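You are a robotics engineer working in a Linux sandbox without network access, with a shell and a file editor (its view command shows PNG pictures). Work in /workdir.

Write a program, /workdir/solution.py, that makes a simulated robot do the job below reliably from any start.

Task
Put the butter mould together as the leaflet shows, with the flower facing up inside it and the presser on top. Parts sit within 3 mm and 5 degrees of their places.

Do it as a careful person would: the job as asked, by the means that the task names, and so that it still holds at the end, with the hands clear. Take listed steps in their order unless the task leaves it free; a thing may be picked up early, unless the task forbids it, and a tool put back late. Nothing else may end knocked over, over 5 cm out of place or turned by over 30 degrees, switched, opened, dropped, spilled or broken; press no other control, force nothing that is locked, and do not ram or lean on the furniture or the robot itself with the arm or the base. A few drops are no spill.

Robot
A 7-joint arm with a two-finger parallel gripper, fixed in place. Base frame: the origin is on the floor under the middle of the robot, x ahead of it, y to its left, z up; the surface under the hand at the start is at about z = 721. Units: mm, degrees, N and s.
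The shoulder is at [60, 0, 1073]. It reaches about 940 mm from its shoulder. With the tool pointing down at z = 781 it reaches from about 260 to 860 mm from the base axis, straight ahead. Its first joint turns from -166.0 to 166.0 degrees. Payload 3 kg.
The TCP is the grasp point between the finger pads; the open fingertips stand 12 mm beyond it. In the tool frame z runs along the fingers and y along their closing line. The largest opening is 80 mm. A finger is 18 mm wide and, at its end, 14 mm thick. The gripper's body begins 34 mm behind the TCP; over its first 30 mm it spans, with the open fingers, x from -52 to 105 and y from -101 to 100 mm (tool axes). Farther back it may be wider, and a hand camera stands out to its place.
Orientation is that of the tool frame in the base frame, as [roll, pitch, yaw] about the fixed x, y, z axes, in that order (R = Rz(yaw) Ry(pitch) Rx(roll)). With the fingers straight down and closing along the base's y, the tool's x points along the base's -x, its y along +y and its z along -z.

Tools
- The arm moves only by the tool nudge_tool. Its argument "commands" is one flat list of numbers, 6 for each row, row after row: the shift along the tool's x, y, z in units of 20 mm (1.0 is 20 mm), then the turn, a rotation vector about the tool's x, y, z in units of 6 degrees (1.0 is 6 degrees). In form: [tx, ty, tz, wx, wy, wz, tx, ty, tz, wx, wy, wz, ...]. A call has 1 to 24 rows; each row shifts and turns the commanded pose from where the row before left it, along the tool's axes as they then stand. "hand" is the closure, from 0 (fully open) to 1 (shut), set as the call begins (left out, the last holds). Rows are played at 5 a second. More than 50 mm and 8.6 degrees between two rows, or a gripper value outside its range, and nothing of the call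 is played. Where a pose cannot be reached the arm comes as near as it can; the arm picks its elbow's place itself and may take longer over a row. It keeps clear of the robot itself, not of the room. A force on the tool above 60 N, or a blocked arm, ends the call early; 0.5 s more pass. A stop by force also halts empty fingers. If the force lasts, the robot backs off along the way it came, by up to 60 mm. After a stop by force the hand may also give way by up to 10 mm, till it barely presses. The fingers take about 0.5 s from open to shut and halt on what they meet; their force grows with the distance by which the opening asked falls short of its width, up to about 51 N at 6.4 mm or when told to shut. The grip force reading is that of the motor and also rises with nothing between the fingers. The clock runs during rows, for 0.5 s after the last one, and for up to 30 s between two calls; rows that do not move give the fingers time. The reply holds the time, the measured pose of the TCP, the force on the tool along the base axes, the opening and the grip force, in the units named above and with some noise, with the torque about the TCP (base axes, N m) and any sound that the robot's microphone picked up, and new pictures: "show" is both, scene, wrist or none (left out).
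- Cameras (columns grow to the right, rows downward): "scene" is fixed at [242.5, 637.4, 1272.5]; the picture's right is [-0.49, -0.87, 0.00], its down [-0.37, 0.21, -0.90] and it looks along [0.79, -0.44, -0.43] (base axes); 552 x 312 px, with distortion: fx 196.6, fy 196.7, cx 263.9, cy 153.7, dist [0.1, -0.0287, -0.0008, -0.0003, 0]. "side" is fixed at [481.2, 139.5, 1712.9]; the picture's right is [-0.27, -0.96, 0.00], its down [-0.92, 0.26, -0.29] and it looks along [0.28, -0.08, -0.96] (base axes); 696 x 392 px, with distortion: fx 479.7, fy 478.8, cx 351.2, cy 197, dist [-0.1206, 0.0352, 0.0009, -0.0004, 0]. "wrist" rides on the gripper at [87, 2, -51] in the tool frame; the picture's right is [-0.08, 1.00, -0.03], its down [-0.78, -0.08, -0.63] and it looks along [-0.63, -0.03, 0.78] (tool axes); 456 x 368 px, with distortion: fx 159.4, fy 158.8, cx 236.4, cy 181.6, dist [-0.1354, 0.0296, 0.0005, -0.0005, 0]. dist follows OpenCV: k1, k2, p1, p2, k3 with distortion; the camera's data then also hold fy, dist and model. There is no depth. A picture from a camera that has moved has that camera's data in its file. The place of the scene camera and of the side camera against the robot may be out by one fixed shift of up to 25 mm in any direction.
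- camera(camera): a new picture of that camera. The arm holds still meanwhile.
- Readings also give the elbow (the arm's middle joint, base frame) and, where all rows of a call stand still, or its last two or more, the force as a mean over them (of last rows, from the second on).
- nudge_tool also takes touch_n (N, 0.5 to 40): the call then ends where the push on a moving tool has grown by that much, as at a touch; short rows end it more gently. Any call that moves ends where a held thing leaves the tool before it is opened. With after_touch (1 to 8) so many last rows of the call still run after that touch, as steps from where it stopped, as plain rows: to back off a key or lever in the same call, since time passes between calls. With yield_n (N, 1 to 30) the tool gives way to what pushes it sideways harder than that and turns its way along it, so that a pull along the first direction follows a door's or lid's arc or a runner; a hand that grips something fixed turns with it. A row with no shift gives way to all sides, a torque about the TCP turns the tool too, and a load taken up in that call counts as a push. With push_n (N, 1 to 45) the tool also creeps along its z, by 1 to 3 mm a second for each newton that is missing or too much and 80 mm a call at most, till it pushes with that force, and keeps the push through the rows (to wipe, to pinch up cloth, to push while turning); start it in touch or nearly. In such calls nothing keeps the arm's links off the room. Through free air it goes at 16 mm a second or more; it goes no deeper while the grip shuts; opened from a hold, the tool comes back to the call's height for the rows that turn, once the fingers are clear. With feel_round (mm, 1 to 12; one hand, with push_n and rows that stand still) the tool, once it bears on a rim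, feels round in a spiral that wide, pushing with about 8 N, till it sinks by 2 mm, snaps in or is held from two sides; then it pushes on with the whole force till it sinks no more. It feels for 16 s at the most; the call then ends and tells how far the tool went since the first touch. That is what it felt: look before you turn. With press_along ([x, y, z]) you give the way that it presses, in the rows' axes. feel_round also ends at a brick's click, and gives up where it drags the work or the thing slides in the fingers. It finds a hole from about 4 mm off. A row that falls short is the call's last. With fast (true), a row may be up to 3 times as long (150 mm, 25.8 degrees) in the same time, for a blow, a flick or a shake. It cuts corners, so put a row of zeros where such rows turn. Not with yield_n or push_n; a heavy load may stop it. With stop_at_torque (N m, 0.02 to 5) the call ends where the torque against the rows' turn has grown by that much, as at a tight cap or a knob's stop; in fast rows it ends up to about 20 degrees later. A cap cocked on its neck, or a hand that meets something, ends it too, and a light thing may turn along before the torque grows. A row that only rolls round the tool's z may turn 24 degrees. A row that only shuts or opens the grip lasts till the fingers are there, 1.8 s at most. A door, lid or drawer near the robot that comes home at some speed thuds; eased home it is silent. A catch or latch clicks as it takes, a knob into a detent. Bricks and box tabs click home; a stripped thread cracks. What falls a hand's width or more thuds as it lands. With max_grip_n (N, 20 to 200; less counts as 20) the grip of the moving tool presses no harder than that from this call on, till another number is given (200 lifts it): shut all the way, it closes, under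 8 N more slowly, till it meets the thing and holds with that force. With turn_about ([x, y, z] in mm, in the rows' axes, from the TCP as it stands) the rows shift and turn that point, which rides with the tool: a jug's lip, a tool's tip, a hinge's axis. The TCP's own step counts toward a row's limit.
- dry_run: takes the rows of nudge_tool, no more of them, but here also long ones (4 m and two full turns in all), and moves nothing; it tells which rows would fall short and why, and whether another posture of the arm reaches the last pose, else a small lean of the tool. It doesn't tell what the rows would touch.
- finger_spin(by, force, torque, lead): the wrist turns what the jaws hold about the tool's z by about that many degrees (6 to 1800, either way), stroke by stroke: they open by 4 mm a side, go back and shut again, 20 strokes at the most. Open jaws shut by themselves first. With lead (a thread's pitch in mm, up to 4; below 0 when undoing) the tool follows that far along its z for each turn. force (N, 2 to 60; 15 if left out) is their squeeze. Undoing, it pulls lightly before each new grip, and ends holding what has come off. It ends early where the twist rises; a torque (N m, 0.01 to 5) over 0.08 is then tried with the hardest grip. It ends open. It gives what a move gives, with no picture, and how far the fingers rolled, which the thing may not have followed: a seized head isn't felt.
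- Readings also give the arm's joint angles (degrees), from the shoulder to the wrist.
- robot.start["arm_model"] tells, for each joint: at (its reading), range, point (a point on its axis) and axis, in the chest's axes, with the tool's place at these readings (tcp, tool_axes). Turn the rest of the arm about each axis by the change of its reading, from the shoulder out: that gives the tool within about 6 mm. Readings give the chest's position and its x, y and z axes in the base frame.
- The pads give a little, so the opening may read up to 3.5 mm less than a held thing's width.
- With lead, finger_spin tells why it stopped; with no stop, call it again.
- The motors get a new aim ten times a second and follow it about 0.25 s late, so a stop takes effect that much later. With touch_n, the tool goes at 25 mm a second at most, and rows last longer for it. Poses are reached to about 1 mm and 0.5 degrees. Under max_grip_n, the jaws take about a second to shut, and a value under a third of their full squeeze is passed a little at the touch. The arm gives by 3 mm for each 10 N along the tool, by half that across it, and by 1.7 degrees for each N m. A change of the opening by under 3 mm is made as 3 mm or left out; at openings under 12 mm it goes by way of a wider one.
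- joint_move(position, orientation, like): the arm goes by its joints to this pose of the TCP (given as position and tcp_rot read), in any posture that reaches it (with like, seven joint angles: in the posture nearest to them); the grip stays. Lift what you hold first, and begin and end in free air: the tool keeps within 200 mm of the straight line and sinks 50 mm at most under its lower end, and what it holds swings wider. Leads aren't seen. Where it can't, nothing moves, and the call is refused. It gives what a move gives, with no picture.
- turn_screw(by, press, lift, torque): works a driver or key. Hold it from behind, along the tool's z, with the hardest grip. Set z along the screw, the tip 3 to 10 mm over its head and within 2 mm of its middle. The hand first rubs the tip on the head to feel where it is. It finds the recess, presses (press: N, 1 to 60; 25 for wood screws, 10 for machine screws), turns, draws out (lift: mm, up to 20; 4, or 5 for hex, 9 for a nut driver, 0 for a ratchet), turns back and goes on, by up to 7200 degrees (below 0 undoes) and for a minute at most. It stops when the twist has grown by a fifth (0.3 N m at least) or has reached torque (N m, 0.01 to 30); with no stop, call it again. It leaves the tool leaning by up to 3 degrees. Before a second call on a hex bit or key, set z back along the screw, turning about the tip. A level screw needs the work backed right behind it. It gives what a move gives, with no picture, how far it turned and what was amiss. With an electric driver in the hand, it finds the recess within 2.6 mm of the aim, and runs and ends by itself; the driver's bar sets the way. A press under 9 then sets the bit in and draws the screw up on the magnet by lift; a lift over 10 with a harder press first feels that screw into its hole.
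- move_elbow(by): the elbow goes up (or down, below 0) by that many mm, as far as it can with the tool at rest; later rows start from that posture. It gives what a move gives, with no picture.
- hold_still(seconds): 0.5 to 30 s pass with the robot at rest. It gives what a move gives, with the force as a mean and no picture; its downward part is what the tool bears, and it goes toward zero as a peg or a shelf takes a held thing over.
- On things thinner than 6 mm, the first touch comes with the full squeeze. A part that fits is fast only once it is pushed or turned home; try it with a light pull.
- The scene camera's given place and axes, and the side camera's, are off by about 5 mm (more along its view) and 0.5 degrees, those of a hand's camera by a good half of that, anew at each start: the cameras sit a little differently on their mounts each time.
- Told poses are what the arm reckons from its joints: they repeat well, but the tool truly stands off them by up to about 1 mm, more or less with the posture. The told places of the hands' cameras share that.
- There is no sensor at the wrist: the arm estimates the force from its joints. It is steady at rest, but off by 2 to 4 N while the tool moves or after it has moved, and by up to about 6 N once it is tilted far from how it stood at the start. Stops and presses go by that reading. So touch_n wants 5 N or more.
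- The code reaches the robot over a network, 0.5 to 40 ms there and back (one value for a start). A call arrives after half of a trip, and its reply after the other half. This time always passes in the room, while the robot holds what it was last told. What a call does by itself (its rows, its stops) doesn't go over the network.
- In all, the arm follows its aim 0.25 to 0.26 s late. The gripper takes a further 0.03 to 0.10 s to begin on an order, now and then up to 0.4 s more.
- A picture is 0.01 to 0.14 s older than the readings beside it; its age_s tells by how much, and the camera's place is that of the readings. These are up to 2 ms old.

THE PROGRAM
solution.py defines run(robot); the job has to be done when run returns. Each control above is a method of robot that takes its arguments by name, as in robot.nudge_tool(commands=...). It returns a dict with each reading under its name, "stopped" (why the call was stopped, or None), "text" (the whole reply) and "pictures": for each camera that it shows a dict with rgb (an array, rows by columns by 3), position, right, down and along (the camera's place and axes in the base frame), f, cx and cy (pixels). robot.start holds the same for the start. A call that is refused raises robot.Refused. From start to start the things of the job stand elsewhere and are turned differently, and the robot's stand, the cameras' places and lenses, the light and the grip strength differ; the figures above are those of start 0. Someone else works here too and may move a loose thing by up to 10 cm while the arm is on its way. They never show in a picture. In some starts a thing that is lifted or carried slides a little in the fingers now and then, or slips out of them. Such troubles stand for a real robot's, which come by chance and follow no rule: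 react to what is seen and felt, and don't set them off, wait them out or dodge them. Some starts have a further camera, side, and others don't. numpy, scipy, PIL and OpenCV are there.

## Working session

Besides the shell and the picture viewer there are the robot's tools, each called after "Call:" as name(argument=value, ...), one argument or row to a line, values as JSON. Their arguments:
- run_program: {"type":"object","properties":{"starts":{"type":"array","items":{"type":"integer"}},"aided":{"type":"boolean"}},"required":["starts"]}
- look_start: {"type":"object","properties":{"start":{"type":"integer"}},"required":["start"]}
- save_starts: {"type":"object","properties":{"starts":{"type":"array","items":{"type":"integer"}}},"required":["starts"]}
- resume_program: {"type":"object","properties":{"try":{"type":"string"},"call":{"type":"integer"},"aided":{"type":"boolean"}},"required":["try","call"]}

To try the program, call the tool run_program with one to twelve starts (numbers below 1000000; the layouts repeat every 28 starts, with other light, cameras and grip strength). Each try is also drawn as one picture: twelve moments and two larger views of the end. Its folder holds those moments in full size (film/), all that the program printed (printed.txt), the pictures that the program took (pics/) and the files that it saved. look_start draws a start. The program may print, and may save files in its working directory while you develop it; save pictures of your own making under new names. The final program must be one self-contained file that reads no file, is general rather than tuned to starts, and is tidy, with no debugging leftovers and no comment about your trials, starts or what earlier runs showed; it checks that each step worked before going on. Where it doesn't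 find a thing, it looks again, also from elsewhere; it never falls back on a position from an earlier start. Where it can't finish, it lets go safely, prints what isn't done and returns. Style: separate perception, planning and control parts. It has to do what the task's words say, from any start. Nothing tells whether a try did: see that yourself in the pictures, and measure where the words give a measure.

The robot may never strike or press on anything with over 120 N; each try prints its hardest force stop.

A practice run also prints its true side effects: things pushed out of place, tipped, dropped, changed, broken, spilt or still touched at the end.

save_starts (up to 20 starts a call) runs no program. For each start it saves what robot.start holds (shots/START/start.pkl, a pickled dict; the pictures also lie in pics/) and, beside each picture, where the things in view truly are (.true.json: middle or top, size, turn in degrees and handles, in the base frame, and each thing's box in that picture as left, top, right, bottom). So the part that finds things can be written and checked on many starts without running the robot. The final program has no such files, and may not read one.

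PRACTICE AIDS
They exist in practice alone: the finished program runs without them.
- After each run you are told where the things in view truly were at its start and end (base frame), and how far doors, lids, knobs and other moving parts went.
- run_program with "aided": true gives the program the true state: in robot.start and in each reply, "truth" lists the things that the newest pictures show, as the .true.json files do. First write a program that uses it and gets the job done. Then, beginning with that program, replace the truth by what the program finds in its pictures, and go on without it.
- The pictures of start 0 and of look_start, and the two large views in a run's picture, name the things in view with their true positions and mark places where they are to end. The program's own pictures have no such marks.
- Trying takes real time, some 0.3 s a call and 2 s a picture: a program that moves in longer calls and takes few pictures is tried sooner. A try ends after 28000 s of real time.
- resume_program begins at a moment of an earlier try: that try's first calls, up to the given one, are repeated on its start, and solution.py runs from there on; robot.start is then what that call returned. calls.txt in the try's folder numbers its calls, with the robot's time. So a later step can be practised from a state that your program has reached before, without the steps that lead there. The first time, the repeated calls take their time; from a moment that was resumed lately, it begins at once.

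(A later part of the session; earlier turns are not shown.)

```bash
cd /workdir && cat src/35_scene.py src/40_plan.py
```

```text
# How far a body may be from where it is thought to be: three shifts and three turns.
ON_TABLE = (3, 3, 0.05, 0.005, 0.005, 2)
IN_SLOT = (2, 2, 0.3, 1.5, 0.1, 1.5)
IN_MOULD = (1, 1, 1, 1, 1, 1)
IN_HAND = (2, 0.1, 3, 0.1, 2, 0.1)
ANYHOW = (3, 3, 3, 3, 3, 3)
# How well pictures bear out a body: enough to keep it, to accept it as found, and to search no further.
SEEN, FOUND, WELL_SEEN = 0.45, 0.55, 0.85


class Scene:
    """What is known of the things on the table."""

    KIT = ("board", "leaflet", "long stand", "side", "side", "short stand", "end", "end", "presser", "plate", "yoke", "yoke")

    def __init__(self, lens):
        self.lens, self.table = lens, Table(NOMINAL_TABLE)
        self.bodies, self.seated, self.lost = [], [], []

    def all(self, kind):
        return [body for body in self.bodies if body.kind == kind]

    def loose(self, kind):
        return [body for body in self.all(kind) if body not in self.seated]

    def missing(self):
        return lacking(self.KIT, self.bodies)

    def to_do(self):
        return lacking(ORDER, self.seated)

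    @property
    def board(self):
        return next(iter(self.all("board")), None)

    @property
    def size(self):
        return self.board.size if self.board else NOMINAL_SIZE

    def relief(self, *left_out):
        return Relief(self.table, [body for body in self.bodies if body not in left_out and not body.held])

    def slots(self, kind):
        """The places of this kind of part in its stand's frame, each both ways round."""
        slot = shift(0, STAND_SLOT_Y * self.size, (STAND_SLOT_FLOOR + SHAPES[kind].high[2]) * self.size)
        return combined([slot, HALF_TURN @ slot], [np.eye(4), HALF_TURN])

    def seats(self, kind):
        """The places of this kind of part in the board's frame, each in every way that the part fits it."""
        seat = SEATS[kind].copy()
        seat[:3, 3] *= self.size
        twins = [seat, HALF_TURN @ seat][:ORDER.count(kind)]
        return combined(twins, [np.eye(4)] if kind == "side" else [np.eye(4), HALF_TURN])

    def nearest_seat(self, part):
        return min(self.board.pose @ self.seats(part.kind), key=lambda seat: sum(apart(seat, part.pose)))

    def is_free(self, pose, part):
        """Whether the part's twin isn't already there."""
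        return all(body is part or apart(body.pose, pose)[0] > 20 for body in self.all(part.kind))

    def in_stand(self, part):
        return any(max(apart(slot, part.pose)) < 8 for stand in self.all(STANDS.get(part.kind))
                   for slot in stand.pose @ self.slots(part.kind))

    def group(self, body):
        """A body, and the parts that go with it if it is moved."""
        if body.kind == "board":
            return [body] + self.seated
        return [body] + [part for part in self.bodies if STANDS.get(part.kind) == body.kind and self.in_stand(part)]

    def freedom(self, body):
        if self.in_stand(body):
            return IN_SLOT
        feet = np.sort(body.corners()[:, 2])[:3] - self.table.height
        if any(np.abs(feet - level).max() < 1 for level in (0, 2 * SHAPES["board"].high[2] * self.size)):
            return ON_TABLE
        return IN_MOULD if body in self.seated else ANYHOW

    def track(self, views, body):
        return track(views, self.group(body), self.bodies, self.freedom(body))

    def judge(self, part):
        """Notes whether a part sits in its place."""
        self.seated = [body for body in self.seated if body is not part]
        if self.board and np.less(apart(self.nearest_seat(part), part.pose), SEAT_TOLERANCE).all():
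            part.pose = self.nearest_seat(part)
            self.seated.append(part)

    def lose(self, body):
        self.bodies.remove(body)
        self.seated = [part for part in self.seated if part is not body]
        self.lost.append(body)

    def update(self, views):
        """Checks all that the views show, and searches for what isn't where it was or isn't known yet."""
        for carrier in self.all("board") + self.all("long stand") + self.all("short stand"):
            if in_sight(views, carrier, self.bodies) and self.track(views, carrier) < FOUND:
                self.follow(views, self.group(carrier))
        for part in [body for body in self.bodies if body.kind in ORDER and not body.held]:
            if in_sight(views, part, self.bodies):
                if self.track(views, part) < (SEEN if part in self.seated else WELL_SEEN):
                    self.lose(part)
                else:
                    self.judge(part)
        for kind in self.missing():
            self.discover(views, kind)

    def follow(self, views, group):
        """Searches for the board or a stand, which has been moved with all that is in it."""
        others = [body for body in self.bodies if body not in group]
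        self.bodies, everything = others, self.bodies
        found = self.search(views, group[0].kind)
        self.bodies = everything
        if found:
            carry(group, min(found.pose, found.pose @ HALF_TURN, key=lambda pose: apart(pose, group[0].pose)[1]))
        for body in [] if found else group:
            self.lose(body)

    def discover(self, views, kind):
        body = self.search_leaflet(views) if kind == "leaflet" else self.search(views, kind)
        if body:
            self.bodies.append(body)
            self.lost = [old for old in self.lost if old.kind in self.missing()]
            if kind in ORDER:
                self.judge(body)

    def search(self, views, kind):
        """One more body of this kind, or None."""
        body = Body(kind, np.eye(4), self.size)
        finder, found = Finder(views, body, self.bodies), [(FOUND if kind in ORDER else SEEN, None)]
        for poses, freedom, doubt in self.guesses(finder):
            for body.pose in poses:
                fit(views, [body], self.bodies, freedom)
                found.append((quality_of(finder, self.bodies) - doubt, body.at(body.pose)))
            if max(quality for quality, _ in found) > WELL_SEEN:
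                break
        self.found = found
        return max(found, key=lambda entry: entry[0])[1]

    def guesses(self, finder):
        """Poses in which a missing body may be, in groups from the likeliest on, with their freedom and doubt."""
        body, relief = finder.body, self.relief()
        for stand in self.all(STANDS.get(body.kind)):
            yield [pose for pose in stand.pose @ self.slots(body.kind)[::2] if self.is_free(pose, body)], IN_SLOT, 0
        spots, ups, poses = self.table.spots(), UPS.get(body.kind, [Z]), []
        bare = spots[relief.height(spots, 3) < self.table.height + 1]
        core = min(body.shape.solids, key=lambda solid: solid.distance(np.zeros((1, 3)))[0])
        for up in ups:
            likely = bare[finder.tinge(bare - (body.shape.corners @ up).min() * body.size * Z, core.colour) > 0.45]
            if len(likely):
                count = int(np.clip(len(likely) * 1000 / finder.blur ** 2, 1000, 30000))
                poses += list(finder.best(finder.scatter(relief, likely, [up], count), ON_TABLE, 3))
        yield poses, ON_TABLE, 0
        for old in [old for old in self.lost if old.kind == body.kind and body.kind in ORDER]:
            if self.board:
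                yield [pose for pose in self.board.pose @ self.seats(body.kind) if self.is_free(pose, body)], IN_MOULD, 0
            near = old.middle + finder.random.normal(size=(5000, 3)) * 45
            for ways in (ups, unit(finder.random.normal(size=(2000, 3)))):
                yield finder.best(finder.scatter(relief, near, ways, 100000), ANYHOW, 12), ANYHOW, 0.05

    def search_leaflet(self, views):
        """The leaflet has a size of its own, and about faces the robot."""
        spots, found = thinned(self.table.covered(), 900), [(FOUND, None)]
        poses = combined(shift(*spots.T) @ turn(np.outer(bearing(spots.T) - 90, Z)), turn(np.outer(steps(24, 8), Z)))
        for size in (1.05, 0.95, 1.0, 1.1, 1.15):
            body = Body("leaflet", np.eye(4), size)
            finder = Finder(views, body, self.bodies)
            poses = finder.best(raised(poses, self.table.height + body.half[2] - poses[:, 2, 3]), ON_TABLE, 4)
            found += [(rate, body.at(pose)) for rate, pose in zip(finder.rate(poses, 3), poses)]
        self.found = found
        return max(found, key=lambda entry: entry[0])[1]

# ======================================================================================
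# Planning
# ======================================================================================

SHOULDER = np.array([60.0, 0.0, 1073.0])
UPPER_ARM, FOREARM, FOREARM_KINK, WRIST_OFFSET, HAND_LENGTH = 326.6, 392.8, 12.1, 88.0, 207.0
TAKE_PLAYS, RELEASE_PLAYS = (20.0, 9.0), (16.0, 7.0)

# A place for a part: on which body (None for the table), how it lies there, and how deep it goes in.
Place = namedtuple("Place", "anchor pose entry")
# Ways of holding a part: tool poses in its frame with their costs, its width there, and the fingers' opening.
Grips = namedtuple("Grips", "poses costs width opening")
Move = namedtuple("Move", "grip width opening place")


def where(place):
    return place.pose if place.anchor is None else place.anchor.pose @ place.pose


def azimuth(point):
    return bearing(point - SHOULDER)


def posture(poses):
    """For tool poses, with the elbow up: the arm's stretch, and the wrist's swivel, bend and roll."""
    axis = poses[..., :3, 2]
    flange = poses[..., :3, 3] - HAND_LENGTH * axis - SHOULDER
    forearm = unit(flange)
    for _ in range(4):
        wrist = flange - WRIST_OFFSET * across(forearm, axis)
        stretch = np.linalg.norm(wrist, axis=-1)
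        cosine = (stretch ** 2 + FOREARM ** 2 - UPPER_ARM ** 2) / (2 * stretch * FOREARM)
        droop = (np.arccos(np.clip(cosine, -1, 1)) + np.radians(FOREARM_KINK))[..., None]
        forearm = np.cos(droop) * unit(wrist) + np.sin(droop) * across(-Z, unit(wrist))
    offset = across(forearm, axis)
    swivel = np.arccos(np.clip(dot(across(axis, forearm), across(-Z, forearm)), -1, 1))
    roll = np.arctan2(-dot(offset, poses[..., :3, 1]), -dot(offset, poses[..., :3, 0]))
    bend = np.arccos(np.clip(dot(axis, forearm), -1, 1))
    return stretch, np.degrees(swivel), np.degrees(bend), wrap(45 - np.degrees(roll)) - 45


def strain(poses):
    """How near tool poses bring the arm to its limits; infinite beyond them."""
    stretch, swivel, bend, roll = posture(poses)
    nearness = np.array([ramp(stretch, 675, 715), ramp(stretch, 300, 250), ramp(swivel, 80, 115), ramp(bend, 28, 12),
                         ramp(bend, 150, 170), ramp(roll, 90, 112), ramp(roll, -180, -202)])
    return np.where(nearness.max(0) < 1, 4 * (nearness ** 2).sum(0), np.inf)


def lean_of(poses):
    return np.degrees(np.arccos(np.clip(-poses[..., 2, 2], -1, 1)))


def tool_at(position, heading, lean=np.zeros(3)):
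    """The tool turned to a heading while it points down, then leant by a rotation vector."""
    return shift(*position) @ turn(lean) @ turn(heading * Z) @ DOWN


def heading_and_lean(pose):
    """Undoes tool_at. The heading counts whole turns as the arm's last joint needs them."""
    lean = swing(-Z, pose[:3, 2])
    heading = bearing((turn(-lean) @ pose @ DOWN)[:3, 0])
    unwound = azimuth(pose[:3, 3]) - posture(pose)[3]
    return unwound + wrap(heading - unwound), lean


class Hand:
    """The room that the hand needs."""

    def __init__(self, lens):
        self.solids = hand_solids(lens.mount[:3, 3])
        fingers, body = Shape(finger_solids(2.0)), Shape(self.solids, 14.0)
        self.fingers = np.vstack([fingers.corners, fingers.points[::2], fingers.skin[fingers.skin_normals[:, 2] > 0.5]])
        self.body = np.vstack([body.corners, body.points[body.points[:, 2] > -110][::4],
                               body.points[body.points[:, 2] <= -110][::12], body.skin[body.skin_normals[:, 2] > 0.5]])

    def finger_cloud(self, gap):
        return self.fingers + np.outer(np.sign(self.fingers[:, 1]) * (gap / 2 - 1), Y)

    def cloud(self, gap):
        return np.vstack([self.finger_cloud(gap), self.body])

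    def crowding(self, relief, poses, gap, wanted=True):
        """How near things come to the hand in these poses; infinite where they touch, or the pose isn't wanted."""
        cost = np.full(len(poses), np.inf)
        free = np.flatnonzero(np.broadcast_to(wanted, len(poses)))
        free = free[relief.clearance(poses[free], self.finger_cloud(gap), 1) > 1.3]
        free = free[relief.clearance(poses[free], self.body, 3) > 3]
        cost[free] = 3 * ramp(relief.clearance(poses[free], self.body, 14), 8, -8)
        return cost

    def clears(self, part, grips):
        """With which grips the part stays clear of the palm and the camera."""
        def least(some):
            points = apply(inverse(some), np.vstack([thinned(part.shape.corners, 30), thinned(part.shape.points, 80)]) * part.size)
            near = np.minimum(*[solid.distance(points.reshape(-1, 3)) for solid in self.solids[:2]])
            return near.reshape(points.shape[:2]).min(1)
        return in_batches(least, grips) > 3


def route(relief, cloud, start, goal):
    """Tool poses that lead up, over everything and down to the goal. cloud is what moves with the tool."""
    (heading_a, lean_a), (heading_b, lean_b) = heading_and_lean(start), heading_and_lean(goal)
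    a, b = np.r_[start[:3, 3], heading_a, lean_a], np.r_[goal[:3, 3], heading_b, lean_b]
    sweep = np.linalg.norm((b - a)[3:])

    def poses(count):
        return np.array([tool_at(row[:3], row[3], row[4:]) for row in np.linspace(a, b, int(count) + 2)])

    fine = poses((np.linalg.norm((b - a)[:2]) + 2 * sweep) / 15)
    needed = fine[:, 2, 3] - relief.clearance(fine, cloud, 14) + 18
    a[2], b[2] = max(a[2], needed.max()), max(b[2], needed.max())
    return [*poses(sweep / 40), goal]


def viewpoint(lens, relief, cloud, target, distance, heading, pitch):
    """A tool pose that shows the target: as near as may be to this heading from its azimuth, and this pitch."""
    out = azimuth(target)
    swerve, stoop, back = grid(steps(40, 20), np.arange(0, 50, 10), np.arange(-80, 300, 40)).T
    poses = turn(np.outer(stoop, direction(out - 90))) @ turn(np.outer(out + heading + swerve, Z)) @ DOWN @ turn(pitch * Y)
    sight = apply(poses @ lens.mount, [distance * unit(Z - 0.18 * Y)])[:, 0]
    poses[:, :3, 3] = target - sight - np.outer(back, direction(out))
    poses = raised(poses, np.maximum(25 - relief.clearance(poses, cloud, 14), 0))
    return poses[np.argmin(2 * strain(poses) + (swerve / 25) ** 2 + (stoop / 20) ** 2 + (back / 50) ** 2)]


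def effort(poses):
    return strain(poses) + (lean_of(poses) / 22) ** 2


def grips_along(part, axis, width, points):
    """The grips along one closing line that cover enough of the part: tool poses in its frame, and their costs."""
    approach = X if abs(axis[2]) > 0.5 else -Z
    square = np.eye(4)
    square[:3, :3] = np.column_stack([np.cross(axis, approach), axis, approach])
    turns = combined(combined(turn(np.outer(np.arange(0, 360, 5), axis)), square), [np.eye(4), HALF_TURN])
    backs, skin = np.arange(0, 16, 1.5), (width / 2 - 3) * part.size

    def cover(poses):
        pads = apply(poses, grid([-skin, skin], [-6, 0, 6], [-4, 1, 6, 10.5])[:, (1, 0, 2)]) / part.size
        return (part.shape.distance(pads.reshape(-1, 3)) < 0.5).reshape(-1, 2, 12).mean(2).min(1)

    grips = combined(combined(shift(*points.T * part.size), turns[lean_of(part.pose @ turns) < 92]), shift(z=-backs))
    lever, depth = np.linalg.norm(grips[:, :2, 3], axis=1), dot(grips[:, :3, 3], grips[:, :3, 2])
    costs = (lever / 25) ** 2 + 0.02 * depth + 0.05 * np.resize(backs, len(grips))
    firm = cover(grips) >= 0.25
    rolls = np.array([0.0] if part.kind == "presser" else [0.0, -4, 4, -8, 8, -14, 14])
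    grips = combined(grips[firm], shift(z=6) @ turn(np.outer(rolls, X)) @ shift(z=-6))
    covers = cover(grips)
    costs = (costs[firm, None] + (rolls / 2.5) ** 2).ravel() + 4 * (1 - covers) ** 2
    return grips[covers >= 0.25], costs[covers >= 0.25]


def grips_on(hand, part):
    """The ways of holding a part whose closing line is about level as it lies."""
    for axis, width, points in HOLDS[part.kind]:
        if abs(part.pose[2, :3] @ axis) < 0.7:
            poses, costs = grips_along(part, axis, width, points)
            clear = hand.clears(part, poses)
            yield Grips(poses[clear], costs[clear], width * part.size, WIDEST_GAP)


def takes(hand, relief, pose, all_grips):
    """Those of the grips with which a part in this pose can be taken."""
    for grips in all_grips:
        poses = pose @ grips.poses
        costs = grips.costs + effort(poses)
        for play in TAKE_PLAYS:
            opening = min(grips.width + play, WIDEST_GAP)
            total = costs + hand.crowding(relief, poses, opening, np.isfinite(costs))
            good = np.isfinite(total)
            if good.any():
                yield Grips(grips.poses[good], total[good], grips.width, opening)
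            costs = np.where(good, np.inf, costs + 1.5)


def moves(hand, relief, all_grips, places):
    """The best move for each lot of grips and each place, the best of them first."""
    found = []
    for grips in all_grips:
        for place in places:
            poses = where(place) @ grips.poses
            costs = grips.costs + effort(poses)
            order = np.argsort(costs)[:np.isfinite(costs).sum()]
            for some in np.split(order, np.arange(300, len(order), 300)):
                total = costs[some] + hand.crowding(relief, poses[some], grips.width + min(RELEASE_PLAYS))
                if np.isfinite(total).any():
                    found.append((total.min(), Move(grips.poses[some[total.argmin()]], grips.width, grips.opening, place)))
                    break
    return [move for _, move in sorted(found, key=lambda entry: entry[0])]


def places_in(scene, part, anchors, poses, entry):
    places = [Place(anchor, pose, entry * part.size) for anchor in anchors for pose in poses]
    return [place for place in places if scene.is_free(where(place), part)]


def places_on_table(scene, relief, part, ups):
    """Places on a free stretch of the table within easy reach, with one of these directions of the part up."""
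    spots = scene.table.spots(70)[::3]
    room = sum(relief.height(spots, margin) < scene.table.height + 1 for margin in (70, 100, 135, 180))
    out = np.linalg.norm((spots - SHOULDER)[:, :2], axis=1)
    costs = ((out - 500) / 110) ** 2 + np.linalg.norm(spots - scene.board.middle, axis=1) / 200 + np.take((99, 9, 3, 1, 0), room)
    turns = combined(turn(np.outer(np.arange(0, 360, 20), Z)), turn(swing(np.array(ups), Z)))
    poses = shift(*spots[costs.argmin()]) @ raised(turns, -apply(turns, part.shape.corners * part.size)[..., 2].min(1))
    return [Place(None, pose, 0.0) for pose in poses]


def stages(scene, relief, part, direct):
    """Lots of places for a part, from its seat back to those from which it has to be taken anew, once or twice."""
    seats = places_in(scene, part, [scene.board], scene.seats(part.kind), ENTRIES[part.kind])
    if direct:
        yield seats
    if part.kind in STANDS:
        yield places_in(scene, part, scene.all(STANDS[part.kind]), scene.slots(part.kind), STAND_SLOT_DEPTH)
    else:
        yield places_on_table(scene, relief, part, [Z])
    if not direct and not part.held:
        yield seats
    for ups in ([X, -X], [Y, -Y], [-Z]) if part.kind != "presser" else [UPS["presser"][1:]]:
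        yield places_on_table(scene, relief, part, ups)


def fingertips_on(hand, relief, point, way):
    """The best tool pose that has the shut fingers' lowest edge on the point and can go this way, or None."""
    leans = turn(apply(turn(azimuth(point) * Z), grid(steps(30, 10), np.arange(10, -50, -5), [0])))
    poses = combined(leans, turn(np.outer(np.arange(0, 360, 15), Z)) @ DOWN)
    tips = apply(poses, grid((-9, 9), (-14, 14), [FINGERTIP]))
    weights = np.exp(-tips[..., 2:])
    poses[:, :3, 3] = point - (tips * weights).sum(1) / weights.sum(1)
    costs = np.zeros(len(poses))
    for on_way in (shift(*share * way) @ poses for share in np.linspace(0, 1, 7)):
        costs += effort(on_way)
        costs += hand.crowding(relief, on_way, 0, np.isfinite(costs))
    return poses[costs.argmin()] if np.isfinite(costs).any() else None


def drag(hand, scene, part):
    """How to draw a part that can't be taken to where it can: a tool pose that presses on it and the way, or None."""
    relief, all_grips = scene.relief(part), list(grips_on(hand, part))
    plain = [Grips(*(rows[np.argsort(grips.costs + lean_of(part.pose @ grips.poses) / 10)[:150]] for rows in grips[:2]), *grips[2:])
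             for grips in takes(hand, Relief(Table(scene.table.height), []), shift(*(X * 550 - part.middle)[:2]) @ part.pose, all_grips)]
    top = np.r_[part.middle[:2], scene.relief().height(part.middle)]
    ways = np.array([length * direction(angle) for length, angle in grid(np.arange(20, 200, 15), np.arange(0, 360, 15))])
    found = []
    for way in ways:
        slide = shift(*np.outer(np.linspace(0, 1, 12)[1:], way).T)
        if relief.clearance(slide, part.cloud(), 0).min() > -2 and relief.clearance(slide[3:], part.cloud(), 8).min() > -2:
            least = min((grips.costs.min() for grips in takes(hand, relief, slide[-1] @ part.pose, plain)), default=np.inf)
            found.append((least + np.linalg.norm(way) / 40, way))
    for cost, way in sorted(found, key=lambda entry: entry[0])[:12]:
        pose = fingertips_on(hand, relief, top, way) if np.isfinite(cost) else None
        if pose is not None:
            return pose, way
    return None
```

```bash
cd /workdir && cat src/50_arm.py src/60_job.py dev/wrap_log.py dev/tools.py dev/show.py dev/par.sh
```

```text
# ======================================================================================
# Control
# ======================================================================================

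class Setback(Exception):
    """A step didn't go as planned, and has to begin with a new look."""


def split(start, poses, step, degrees):
    """The way from start through the poses, in rows of at most this length and turn."""
    way = [start]
    for pose in poses:
        a, (distance, angle) = way[-1], apart(way[-1], pose)
        count = int(np.ceil(max(distance / step, angle / degrees) - 1e-6))
        for share in np.linspace(0, 1, count + 1)[1:]:
            way.append(shift(*share * (pose - a)[:3, 3]) @ a @ turn(share * turn_of(inverse(a) @ pose)))
    return np.array(way)


def commands(way):
    rows = inverse(way[:-1]) @ way[1:]
    return np.hstack([rows[:, :3, 3] / 20, turn_of(rows) / 6]).ravel().tolist()


class Arm:
    """Moves the tool, and keeps track of the pose that it was told to take."""

    ROWS, STILL_ROWS = 24, 2

    def __init__(self, robot):
        self.robot, self.reply = robot, robot.start
        self.aim, self.doubt = self.pose, np.array([0.05, 0.01])

    @property
    def pose(self):
        return tool_pose(self.reply)

    @property
    def gap(self):
        return self.reply["finger_gap"]

    def reaches(self, poses):
        way = split(self.aim, poses, 1000, 60)[:self.ROWS + 1]
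        try:
            return len(way) < 2 or not self.robot.dry_run(commands=commands(way)).get("would fall short")
        except self.robot.Refused:
            return False

    def follow(self, poses, step=40.0, gap=None, touch=None, show=False):
        """Goes through the poses. Returns False if it was stopped or fell short."""
        way = split(self.aim, poses, step, 8.0)
        still = self.STILL_ROWS if show or len(way) < 2 else 0
        way = np.vstack([way] + [way[-1:]] * still)
        options = {} if gap is None else {"hand": float(np.clip(1 - gap / WIDEST_GAP, 0, 1))}
        if touch:
            options["touch_n"] = touch
        for first in range(0, len(way) - 1, self.ROWS):
            rows = way[first:first + self.ROWS + 1]
            if show and first + len(rows) == len(way):
                options["show"] = "wrist"
            self.reply = self.robot.nudge_tool(commands=commands(rows), **options)
            if not self._arrived(rows):
                return False
        return True

    def _arrived(self, rows):
        distance, angle = apart(self.pose, rows[-1])
        if self.reply["stopped"] or distance > 6 or angle > 3:
            way = split(rows[0], rows[1:], 0.5, 0.5)
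            nearest = way[np.abs(way - self.pose).dot([50, 50, 50, 1]).sum(1).argmin()]
            on_way = "on the row's line" in (self.reply["stopped"] or "")
            self.aim, self.doubt = (nearest, self.doubt + (0.1, 0)) if on_way else (self.pose, np.ones(2))
            return False
        # Rows count from the last told pose, which isn't reported: the readings slowly correct the guess at it.
        self.doubt = self.doubt + np.square(np.multiply(apart(rows[0], rows[-1]), (0.002, 0.0005))) + (0.002, 0.0002)
        gain = self.doubt / (self.doubt + (0.15, 0.08))
        self.doubt = self.doubt * (1 - gain)
        self.aim = (shift(*gain[0] * (self.pose - rows[-1])[:3, 3]) @ rows[-1]
                    @ turn(gain[1] * turn_of(inverse(rows[-1]) @ self.pose)))
        return True



class Job:
    """The steps of the work, each with its check."""

    MOST_STEPS = 40
    ROUND_VIEWS = ((170, 0), (90, 25), (-10, 0), (-80, 25))

    def __init__(self, robot):
        self.arm = Arm(robot)
        self.arm.follow([], show=True)
        self.scene = Scene(Lens(self.arm.reply))
        self.hand = Hand(self.scene.lens)
        self.part = self.move = self.gripped = self.focus = None
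        self.balked = False

    # ---- moving and looking

    def view(self):
        if "wrist" not in (self.arm.reply.get("pictures") or {}):
            self.go([], show=True)
        return View(self.arm.reply, self.scene.lens)

    def cloud(self, gap=None):
        """All that moves with the tool."""
        return np.vstack([self.hand.cloud(self.arm.gap if gap is None else gap)] + ([self.part.cloud()] if self.part else []))

    def go(self, poses, **options):
        arrived = self.arm.follow(poses, **options)
        self.check_grip()
        if not arrived:
            raise Setback(f"the arm didn't get there ({self.arm.reply['stopped'] or 'out of reach'})")

    def feel(self, pose, step, force=7.0, show=False):
        """Goes down to the pose until it touches. Returns how far above it the tool has stopped."""
        self.arm.follow([pose], step=step, touch=force, show=show)
        self.check_grip()
        return (self.arm.pose - pose)[2, 3]

    def travel(self, goal, gap=None):
        self.go(route(self.scene.relief(), self.cloud(gap), self.arm.aim, goal), gap=gap, show=True)

    def look(self, target, distance, heading, pitch):
        gap = None if self.part else WIDEST_GAP
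        self.travel(viewpoint(self.scene.lens, self.scene.relief(), self.cloud(gap), target, distance, heading, pitch), gap)
        return self.view()

    def look_round(self, target, distance):
        first = heading_and_lean(self.arm.aim)[0] - azimuth(target) > 45
        return [self.look(target, distance, *angles) for angles in self.ROUND_VIEWS[::1 if first else -1]]

    def look_along(self, azimuths, reach, distance, heading, pitch):
        foot = np.r_[SHOULDER[:2], self.scene.table.height]
        return [self.look(foot + reach * direction(angle), distance, heading, pitch) for angle in azimuths]

    def survey(self, swerve):
        """Looks over the whole table, finds the kit on it, and measures both the kit and the camera."""
        scene, table = self.scene, self.scene.table
        views = self.look_along(np.array([-12, 20, 52]) + swerve, 660, 470, swerve, 0)
        if scene.lens.grey is None:
            scene.lens.grey = table.grey(views)
        if not scene.board:
            table.chart(views, scene.bodies)
            table.clutter = np.zeros_like(table.top)
            scene.discover(views, "board")
        if not scene.board:
            raise Setback("the board isn't in sight")
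        middle = scene.board.middle
        reach = min(np.linalg.norm((middle - SHOULDER)[:2]) + 70, 720)
        views += self.look_along(azimuth(middle) + np.array([20, 0, -20]) + swerve, reach, 390, 175, 25)
        self.calibrate(views, [scene.board], (12, 9, 7, 5, 5))
        views += self.look_round(scene.board.middle, max(230, scene.lens.focal[0]))
        self.calibrate(views, [scene.board], (9, 7, 5, 5, 3, 2, 2, 1.5))
        scene.update(views[:6])
        self.calibrate(views, [body for body in scene.bodies if body.kind != "leaflet" and not body.held
                               and body.pose[2, 2] > 0.99], (3, 2, 1.5, 1.5))
        table.chart(views, scene.bodies)
        return views

    def calibrate(self, views, bodies, reaches):
        calibrate(views, bodies, reaches)
        self.scene.table.height = self.scene.board.corners()[:, 2].min()

    # ---- taking and putting

    def check_grip(self):
        if self.part and abs(self.arm.gap - self.move.width) > 5:
            part = self.let_go()
            self.scene.lose(part)
            raise Setback(f"the {part.kind} is not between the fingers")

    def let_go(self):
        part, self.part, self.balked = self.part, None, False
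        part.pose, part.held = self.arm.pose @ part.pose, False
        self.focus = part.middle
        return part

    def choose_move(self, part):
        scene, relief = self.scene, self.scene.relief(part)
        if part.held:
            grips = [Grips(inverse(part.pose)[None], np.zeros(1), self.move.width, self.move.opening)]
            direct = self.move.place.anchor is scene.board and not self.balked
        else:
            grips = list(takes(self.hand, scene.relief(), part.pose, grips_on(self.hand, part)))
            direct = scene.freedom(part) != ANYHOW and part.pose[2, 2] > 0.98
        for places in stages(scene, relief, part, direct) if grips else ():
            for move in moves(self.hand, relief, grips, places)[:8]:
                take, cloud = self.arm.aim if part.held else part.pose @ move.grip, self.hand.cloud(move.opening)
                if self.arm.reaches(route(relief, cloud, self.arm.aim, take) + route(relief, cloud, take, where(move.place) @ move.grip)):
                    return move
        return None

    def confirm(self, body, within):
        """Measures a body anew in the picture at hand. It has to be about where it was."""
        before, self.focus = body.pose, body.middle
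        if self.scene.track([self.view()], body) < SEEN or max(apart(before, body.pose)) > within:
            raise Setback(f"the {body.kind} is not where it was")

    def pick(self, part, move):
        self.focus = part.middle
        self.travel(raised(part.pose @ move.grip, 65), move.opening)
        self.confirm(part, 8)
        seen = part.pose
        self.go([raised(seen @ move.grip, 62)])
        if self.feel(seen @ move.grip, 5, show=True) > 3:
            raise Setback(f"something is in the way to the {part.kind}")
        if self.arm.reply["stopped"]:
            self.go([raised(self.arm.aim, 1)], show=True)
        self.confirm(part, 8)
        self.arm.follow([], gap=0)
        off = inverse(self.arm.pose) @ seen @ move.grip
        part.pose, part.held = shift(y=-off[1, 3]) @ off @ inverse(move.grip), True
        self.part, self.move = part, move
        self.check_grip()
        self.gripped = self.view()
        self.go([raised(self.arm.aim, 16)], step=6)

    def aim_at(self, place):
        """Measures the held part and its place in one picture. Returns the tool pose that joins them."""
        if place.anchor:
            self.confirm(place.anchor, 8)
        return where(place) @ inverse(self.part.pose)

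    def insert(self, place):
        part = self.part
        self.travel(raised(where(place) @ inverse(part.pose), place.entry + 30))
        goal = self.aim_at(place)
        for x, y, force in ((0, 0, 7), (0, 0, 10), (0, 0.9, 10), (0, -0.9, 10), (1.5, 0, 12), (-1.5, 0, 12)):
            self.go([raised(goal, place.entry + 5)], step=10, show=True)
            self.aim_at(place)
            goal = where(place) @ shift(x, y) @ inverse(part.pose)
            self.go([raised(goal, place.entry + 3)], step=3)
            if self.feel(raised(goal, -3), 2.5, force) < 6.5 or not place.entry:
                return
        self.balked = True
        raise Setback(f"the {part.kind} doesn't go in")

    def put(self, place):
        self.insert(place)
        relief, gaps = self.scene.relief(), np.minimum(self.move.width + np.array(RELEASE_PLAYS), WIDEST_GAP)
        roomy = relief.clearance(raised(self.arm.pose[None], 2), self.hand.finger_cloud(gaps[0]), 3)[0] > 1
        part = self.let_go()
        part.pose = where(place)
        self.go([], gap=gaps[0 if roomy else 1])
        self.go([raised(self.arm.aim, 30), raised(self.arm.aim, 70)], step=20, show=True)
        if place.anchor:
            self.confirm(place.anchor, 8)
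            part.pose = where(place)
        self.scene.judge(part)
        self.confirm(part, 8)
        self.scene.judge(part)

    def draw(self, part):
        """Presses on a part with the shut fingers and draws it to where it can be taken."""
        self.focus, plan = part.middle, drag(self.hand, self.scene, part)
        if plan is None:
            raise Setback(f"there is no way to take the {part.kind}")
        press, way = plan
        self.travel(raised(press, 50), WIDEST_GAP)
        self.confirm(part, 8)
        self.go([], gap=0)
        if not 2 < self.feel(raised(press, -8), 4) < 14:
            raise Setback(f"the fingers didn't meet the {part.kind}")
        self.go([raised(self.arm.aim, -2.5)])
        self.arm.follow([shift(*way) @ self.arm.aim], step=6)
        part.pose = shift(*way) @ part.pose
        self.go([raised(self.arm.aim, 50)], step=10)
        self.go([], gap=WIDEST_GAP, show=True)
        self.confirm(part, 8)

    def advance(self):
        """Brings the next part to its seat, or a step nearer to it."""
        parts = [self.part] if self.part else self.scene.loose(self.scene.to_do()[0])
        parts.sort(key=lambda body: (self.scene.freedom(body) != ANYHOW, np.linalg.norm(body.middle)))
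        for part in parts:
            move = self.choose_move(part)
            if move:
                if not part.held:
                    self.pick(part, move)
                self.move = move
                return self.put(move.place)
        if self.part:
            raise Setback(f"there is no place for the {self.part.kind}")
        return self.draw(parts[0])

    def recover(self):
        """Draws back, and finds out how things are round the spot of the last step."""
        if not self.part and self.arm.gap < self.move.width + 5 if self.move else False:
            self.arm.follow([], gap=self.arm.gap + 8)
        self.arm.follow([raised(self.arm.aim, 40)], step=10)
        target = np.r_[self.focus[:2], self.scene.table.height + 20]
        self.scene.update(self.look_round(target, max(250, self.scene.lens.focal[0])))

    def assemble(self):
        surveys, shaken = 0, False
        for _ in range(self.MOST_STEPS):
            try:
                if shaken and self.focus is not None:
                    self.recover()
                shaken = False
                to_do = self.scene.to_do()
                if not to_do:
                    self.scene.update(self.look_round(self.scene.board.middle + 40 * Z, max(230, self.scene.lens.focal[0])))
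                    if not self.scene.to_do():
                        return
                elif not self.scene.board or to_do[0] in self.scene.missing():
                    if surveys == 4:
                        break
                    surveys += 1
                    self.survey((0, 15, -15, 25)[surveys - 1])
                else:
                    self.advance()
            except Setback as setback:
                print(f"Setback: {setback}.")
                shaken = True
        print("Not done:", ", ".join(self.scene.to_do()))


def run(robot):
    Job(robot).assemble()


# ---- development wrapper
import pickle, time, traceback, copy
np.set_printoptions(precision=2, suppress=True, linewidth=200)
_LOG=[];_EV=[];_TXT=[];_JOB=[]
def say(*a): _TXT.append(f'[{len(_LOG)-1}] '+' '.join(f'{x:.2f}' if isinstance(x,(float,np.floating)) else str(x) for x in a))
_print=print
def print(*a):
    say('PRINT',*a)
    if sum('PRINT' in t for t in _TXT)<7 or 'Setback' not in str(a[0]): _print(f'[{len(_LOG)-1}]',*a)
def six(T): return np.r_[T[:3,3],turn_of(T)]
class _Robot:
    def __init__(s,r): s.r=r;s.start=r.start;s.Refused=r.Refused;_LOG.append(dict(r.start))
    def __getattr__(s,n):
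        def f(**k):
            r=getattr(s.r,n)(**k);d=dict(r);d['call']=(n,k);_LOG.append(d)
            if r.get('stopped'): say('  stop',r['stopped'][:60],r['position'],r['ft_force'],r['finger_gap'])
            for q in r:
                if 'short' in q and r[q] or 'out of reach' in q: say('  ',q,str(r[q])[:200])
            return r
        return f
def _snap(bs): return [(b.kind,b.pose.copy(),b.size,b.held) for b in bs]
def _state(sc): return dict(bodies=_snap(sc.bodies),seated=[sc.bodies.index(b) for b in sc.seated],lost=_snap(sc.lost),height=sc.table.height,top=np.packbits(sc.table.top),clutter=np.packbits(sc.table.clutter))
_V=View.__init__
def _vi(s,reply,lens): _V(s,reply,lens);s.no=len(_LOG)-1
View.__init__=_vi
_track=track
def track(views,group,bodies,freedom):
    a=group[0].pose;pre=_snap(bodies);q=_track(views,group,bodies,freedom)
    _EV.append(dict(what='track',views=[v.no for v in views],group=[bodies.index(b) for b in group if b in bodies],pre=pre,post=_snap(bodies),error=views[0].lens.error,grey=views[0].lens.grey,freedom=freedom,q=q))
    say('  track',group[0].kind,'held' if group[0].held else '',len(views),q,six(inverse(a)@group[0].pose).round(1));return q
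def _hook(cls,name,after,before=lambda *a,**k:None):
    f=getattr(cls,name)
    def g(s,*a,**k):
        b=before(s,*a,**k);t=time.process_time();r=f(s,*a,**k);after(s,r,time.process_time()-t,b,*a);return r
    setattr(cls,name,g)
def _off(sc,p): return six(inverse(sc.nearest_seat(p))@p.pose).round(1)
def _ev(what,sc,views,**k): _EV.append(dict(what=what,views=[v.no for v in views],post=_snap(sc.bodies),state=_state(sc),error=sc.lens.error,grey=sc.lens.grey,call=len(_LOG)-1,**k))
def _mv(s,m,t,b,p):
    _ev('plan',s.scene,[],part=s.scene.bodies.index(p),aim=s.arm.aim)
    if not m: return say('NOMOVE',p.kind,p.middle.round(),p.pose[2,:3],'cpu',t)
    T=s.arm.aim if p.held else p.pose@m.grip;G=where(m.place)@m.grip
    say('MOVE',p.kind,p.middle.round(),'up',p.pose[2,:3].round(1),'grip',m.grip[:3,3].round(),m.grip[:3,1],'lean',round(lean_of(T)),round(lean_of(G)),'open',round(m.opening),np.round(posture(T)),np.round(posture(G)),'to',m.place.anchor and m.place.anchor.kind,where(m.place)[2,:3].round(1),'cpu',t)
_hook(Job,'__init__',lambda s,*a:_JOB.append(s))
_hook(Job,'choose_move',_mv)
_hook(Job,'let_go',lambda s,p,t,b:say('  let go',p.kind,_off(s.scene,p),np.round(s.arm.reply['joint angles'])))
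_hook(Job,'pick',lambda s,r,t,b,p,*a:_ev('grip',s.scene,[s.gripped],group=[s.scene.bodies.index(p)]))
_hook(Job,'survey',lambda s,V,t,b,*a:(_ev('survey',s.scene,V),say('CAL',six(s.scene.lens.error),s.scene.size,s.scene.table.height,s.scene.lens.focal,s.scene.missing(),'cpu',t)))
_hook(Scene,'update',lambda s,r,t,b,V:(_ev('update',s,V,before=b),say('UPDATE todo',len(s.to_do()),'missing',s.missing(),'cpu',t)),lambda s,V:_state(s))
_hook(Scene,'search',lambda s,r,t,b,V,k:say('  search',k,r and r.middle.round(),r and r.pose[2,:3].round(2),np.sort([q for q,_ in s.found[1:]])[::-1][:4]))
_run=run
def run(robot):
    try: _run(_Robot(robot))
    except SystemError: pass
    except Exception: print(traceback.format_exc()[-900:])
    finally:
        _print('calls',len(_LOG),'cpu',round(time.process_time()))
        for r in _LOG:
            for p in (r.get('pictures') or {}).values():
                if 'rgb' in p: p['png']=cv2.imencode('.png',p.pop('rgb'))[1]
        pickle.dump(_LOG,open('log.pkl','wb'));pickle.dump(_EV,open('ev.pkl','wb'));open('say.txt','w').write('\n'.join(_TXT)+'\n')
import os
for _k in ('OMP_NUM_THREADS','OPENBLAS_NUM_THREADS'): os.environ[_k]='1'
import sys,glob,pickle,types,os,json
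import numpy as np,cv2
sys.path.insert(0,'/workdir/dev');sys.path.insert(0,'/workdir')
from sheet import sheet
np.set_printoptions(precision=2,suppress=True,linewidth=200)
def source(): return ''.join(open(f).read() for f in sorted(glob.glob('/workdir/src/*.py')))
open('/workdir/dev/S.py.%d'%os.getpid(),'w').write(source());os.replace('/workdir/dev/S.py.%d'%os.getpid(),'/workdir/dev/S.py')
sys.dont_write_bytecode=True
import S
from S import *
NAMES={'mould board':('board',0),'mould side':('side',0),'mould end':('end',90),'mould yoke':('yoke',90),'flower plate':('plate',0),'butter presser':('presser',0),'long drying stand':('long stand',0),'short drying stand':('short stand',90)}
def from_truth(tr):
    b=[t for t in tr if t['name']=='mould board'][0];s=b['size'][0]/230;z=b['foot_top_z'][0]
    out=[]
    for t in tr:
        if t['name'] in NAMES and 'stand' not in t['name']:
            k,a=NAMES[t['name']]
            out.append(Body(k,shift(*t['centre'][:2],z+SHAPES[k].high[2]*s+(6*s if k in('side','end') else 0))@turn((t['yaw']+a)*Z),s))
    for k,n in(('side','long stand'),('end','short stand')):
        p=[o for o in out if o.kind==k]
        if len(p)==2:
            T=p[0].pose.copy();T[:3,3]=(p[0].middle+p[1].middle)/2;T[2,3]=z+9*s;out.append(Body(n,T,s))
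    return out
def folder(n):
    n=str(n);a,_,b=n.partition('.');return sorted(glob.glob(f'/workdir/runs/{int(a):03d}_start{b or "*"}'))[0]
def runs(*ns): return [f'{int(n)}.{f.split("start")[1]}' for n in ns for f in sorted(glob.glob(f'/workdir/runs/{int(n):03d}_start*'),key=lambda f:int(f.split("start")[1]))]
def expand(a): return [x for n in a for x in ([n] if '.' in str(n) else runs(n))]
def load(n):
    A=pickle.load(open(folder(n)+'/log.pkl','rb'))
    for r in A:
        for p in (r.get('pictures') or {}).values():
            if 'png' in p: p['rgb']=cv2.imdecode(p['png'],-1)
    return A
def overlay(v,bodies,k=2,show=None,found=False):
    im=cv2.resize(np.clip(v.rgb,0,255).astype(np.uint8),None,fx=k,fy=k,interpolation=cv2.INTER_CUBIC)
    for b in (show or bodies):
        o=Outline(v,b,bodies)
        if not len(o.points): continue
        o.measure(2);ok=(np.abs(o.misses())<1.2)&(o.contrast>0.045)
        for p,g in zip(o.pixels(),ok):
            cv2.circle(im,tuple(int(round(x*16)) for x in (p+.5)*k-.5),12,(0,255,255) if g else (255,0,255),-1,cv2.LINE_AA,4)
    return im
def events(n): return pickle.load(open(folder(n)+'/ev.pkl','rb'))
def unsnap(sn):
    out=[]
    for k,p,s,h in sn:
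        b=Body(k,p.copy(),s);b.held=h;out.append(b)
    return out
def restore(A,e,which='post'):
    lens=Lens(A[1]);lens.error=e['error'];lens.grey=e['grey']
    return [View(A[i],lens) for i in e['views']],unsnap(e[which])

def true_things(A,upto=None):
    out=[]
    for r in A[:upto][::-1]:
        for t in r.get('truth',[]):
            k='leaflet' if t['name']=='butter mould leaflet' else NAMES.get(t['name'],[0])[0]
            if k and not any(o[0]==k and np.linalg.norm(o[1]-t['centre'])<20 for o in out) and sum(o[0]==k for o in out)<max(1,ORDER.count(k)): out.append((k,np.array(t['centre'],float),t))
    return out

def scene_of(A,e,which='state'):
    lens=Lens(A[1]);lens.error=e['error'];lens.grey=e['grey'];st=e[which];sc=Scene(lens)
    sc.bodies=unsnap(st['bodies']);sc.seated=[sc.bodies[i] for i in st['seated']];sc.lost=unsnap(st['lost']);sc.table.height=st['height']
    sh=sc.table.top.shape;sc.table.top=np.unpackbits(st['top']).reshape(sh);sc.table.clutter=np.unpackbits(st['clutter']).reshape(sh)
    return sc,[View(A[i],lens) for i in e['views']]
def six(T): return np.r_[T[:3,3],turn_of(T)]
from tools import *
# usage: show.py run call call ... [k=1.3] [c=3]
a=sys.argv[1:];opt=dict(x.split('=') for x in a if '=' in x);a=[x for x in a if '=' not in x]
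ims=[];lab=[];n=None;cache={}
for x in a:
    if n is None and ':' not in x: n=x;continue
    if ':' in x: n,x=x.split(':')
    if n not in cache: cache[n]=load(n),events(n)
    A,E=cache[n];i=int(x)
    es=[e for e in E if i in e['views']]
    if es and 'raw' not in opt:
        V,B=restore(A,es[-1]);v=V[es[-1]['views'].index(i)];ims.append(overlay(v,B,2))
    else:
        p=A[i]['pictures'];ims.append(cv2.resize(p.get('wrist',list(p.values())[0])['rgb'],None,fx=2,fy=2,interpolation=cv2.INTER_CUBIC))
    lab.append(f'{n}:{i}')
sheet(ims,int(opt.get('c',3)),'/workdir/v/a.png',float(opt.get('k',1.25))/2,lab)
#!/bin/bash
# par.sh script runs... : runs the script on each try, two at a time
cd /workdir/dev; s=$1; shift
python3 -c "
from tools import *
print('\n'.join(expand(sys.argv[1:])))" "$@" | xargs -P2 -n1 python3 $s 2>&1
```

View /workdir/start0/pics/000_side.png

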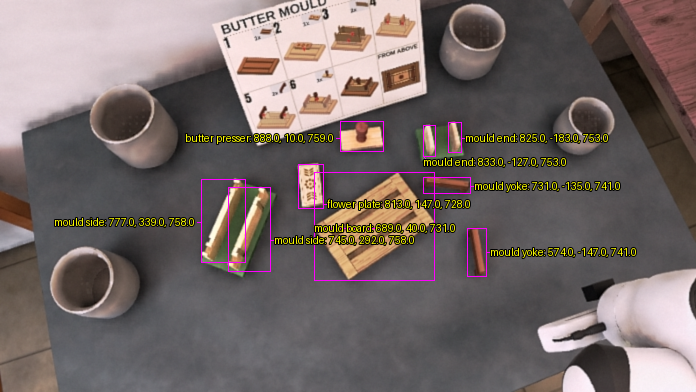

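```bash
cd /workdir && ls runs runs/009_start15 && cat runs/009_start15/printed.txt | head -60; grep -c . runs/009_start15/say.txt; grep -n "track plate\|let go plate\|UPDATE" runs/009_start15/say.txt | head -30
```

```text
runs:
003_start0
004_start23
005_start23
006_start0
007_start1
007_start3
007_start4
007_start5
007_start7
007_start9
008_start10
008_start11
008_start12
008_start13
008_start14
008_start15
008_start16
008_start17
008_start18
008_start19
008_start8
009_start15
009_start2
009_start6

runs/009_start15:
calls.txt
ev.pkl
film
film.png
log.pkl
pics
printed.txt
say.txt
solution.py
[120] Setback: the yoke is not between the fingers.
[134] Setback: the presser is not between the fingers.
[149] Setback: the presser is not between the fingers.
[155] Setback: there is no way to take the plate.
[163] Setback: the fingers didn't meet the plate.
[173] Setback: the fingers didn't meet the plate.
[413] Not done: plate, presser
calls 414 cpu 209
530
13:[11] UPDATE todo 8 missing [] cpu 16.15
16:[13]   track plate  1 0.93 [ 0.4 -0.7 -0.   0.  -0.  -0.1]
18:[19]   track plate  1 0.92 [-0.9 -0.3 -0.   0.  -0.   0. ]
20:[22]   track plate  1 0.91 [-0.2  0.5  0.   0.  -0.  -0.1]
21:[24]   track plate  1 0.88 [ 0.1  0.1  0.  -0.  -0.   0.2]
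25:[31]   let go plate [ 0.7 -0.5  0.2  0.2  0.1  0.1] [ 39.  50. -30.  98.  38.  61.   4.]
27:[33]   track plate  1 0.96 [ 0.4  0.1  0.   0.  -0.   0.3]
93:[126]   track plate  4 0.80 [ 0.6 -0.7  0.   0.   0.   0.1]
96:[126] UPDATE todo 1 missing [] cpu 3.37
110:[140]   track plate  4 0.81 [ 0.7 -0.3 -0.  -0.  -0.  -1. ]
114:[140] UPDATE todo 1 missing [] cpu 2.50
128:[155]   track plate  4 0.83 [ 0.4 -5.4 -0.1 -0.  -0.   0.3]
132:[155] UPDATE todo 2 missing [] cpu 2.91
142:[160]   track plate  4 0.79 [ 4.8  4.6  0.1  0.   0.  -1. ]
147:[160] UPDATE todo 2 missing [] cpu 7.82
149:[161]   track plate  1 0.72 [ 1.2 -0.3  1.2  1.2  3.2 -0.6]
160:[169]   track plate  4 0.90 [-0.7  0.  -1.2 -0.3 -3.5  0.9]
161:[169] UPDATE todo 2 missing [] cpu 1.90
163:[171]   track plate  1 0.73 [ 0.8 -0.1  1.   1.1  3.5 -1. ]
174:[179]   track plate  4 0.87 [-0.7 -0.  -0.3 -0.9 -1.1  0.9]
175:[179] UPDATE todo 2 missing [] cpu 1.94
177:[182]   track plate  1 0.87 [-0.8  0.5  5.5 -3.1  1.2  0.5]
178:[184]   track plate  1 0.81 [ 1.4 -0.2 -4.6 -2.9 -1.8 -0.1]
179:[185]   let go plate [ 1.  -0.6 50.5  2.8  4.4  0.7] [ 38.  37. -25. 112.  26.  37.  12.]
192:[191] UPDATE todo 2 missing [] cpu 7.59
194:[193]   track plate  1 0.83 [-1.2  1.6 -4.8 -7.6  0.   0.1]
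204:[201]   track plate  4 0.85 [ 1.3 -2.2  4.2  2.5  0.2 -0.2]
205:[201] UPDATE todo 2 missing [] cpu 1.75
207:[202]   track plate  1 0.81 [-2.   4.9 -7.4 -6.5 -5.8 -1.9]
219:[207]   track plate  4 0.83 [ 2.4 -5.9  6.1  6.7  4.6  2.2]
```

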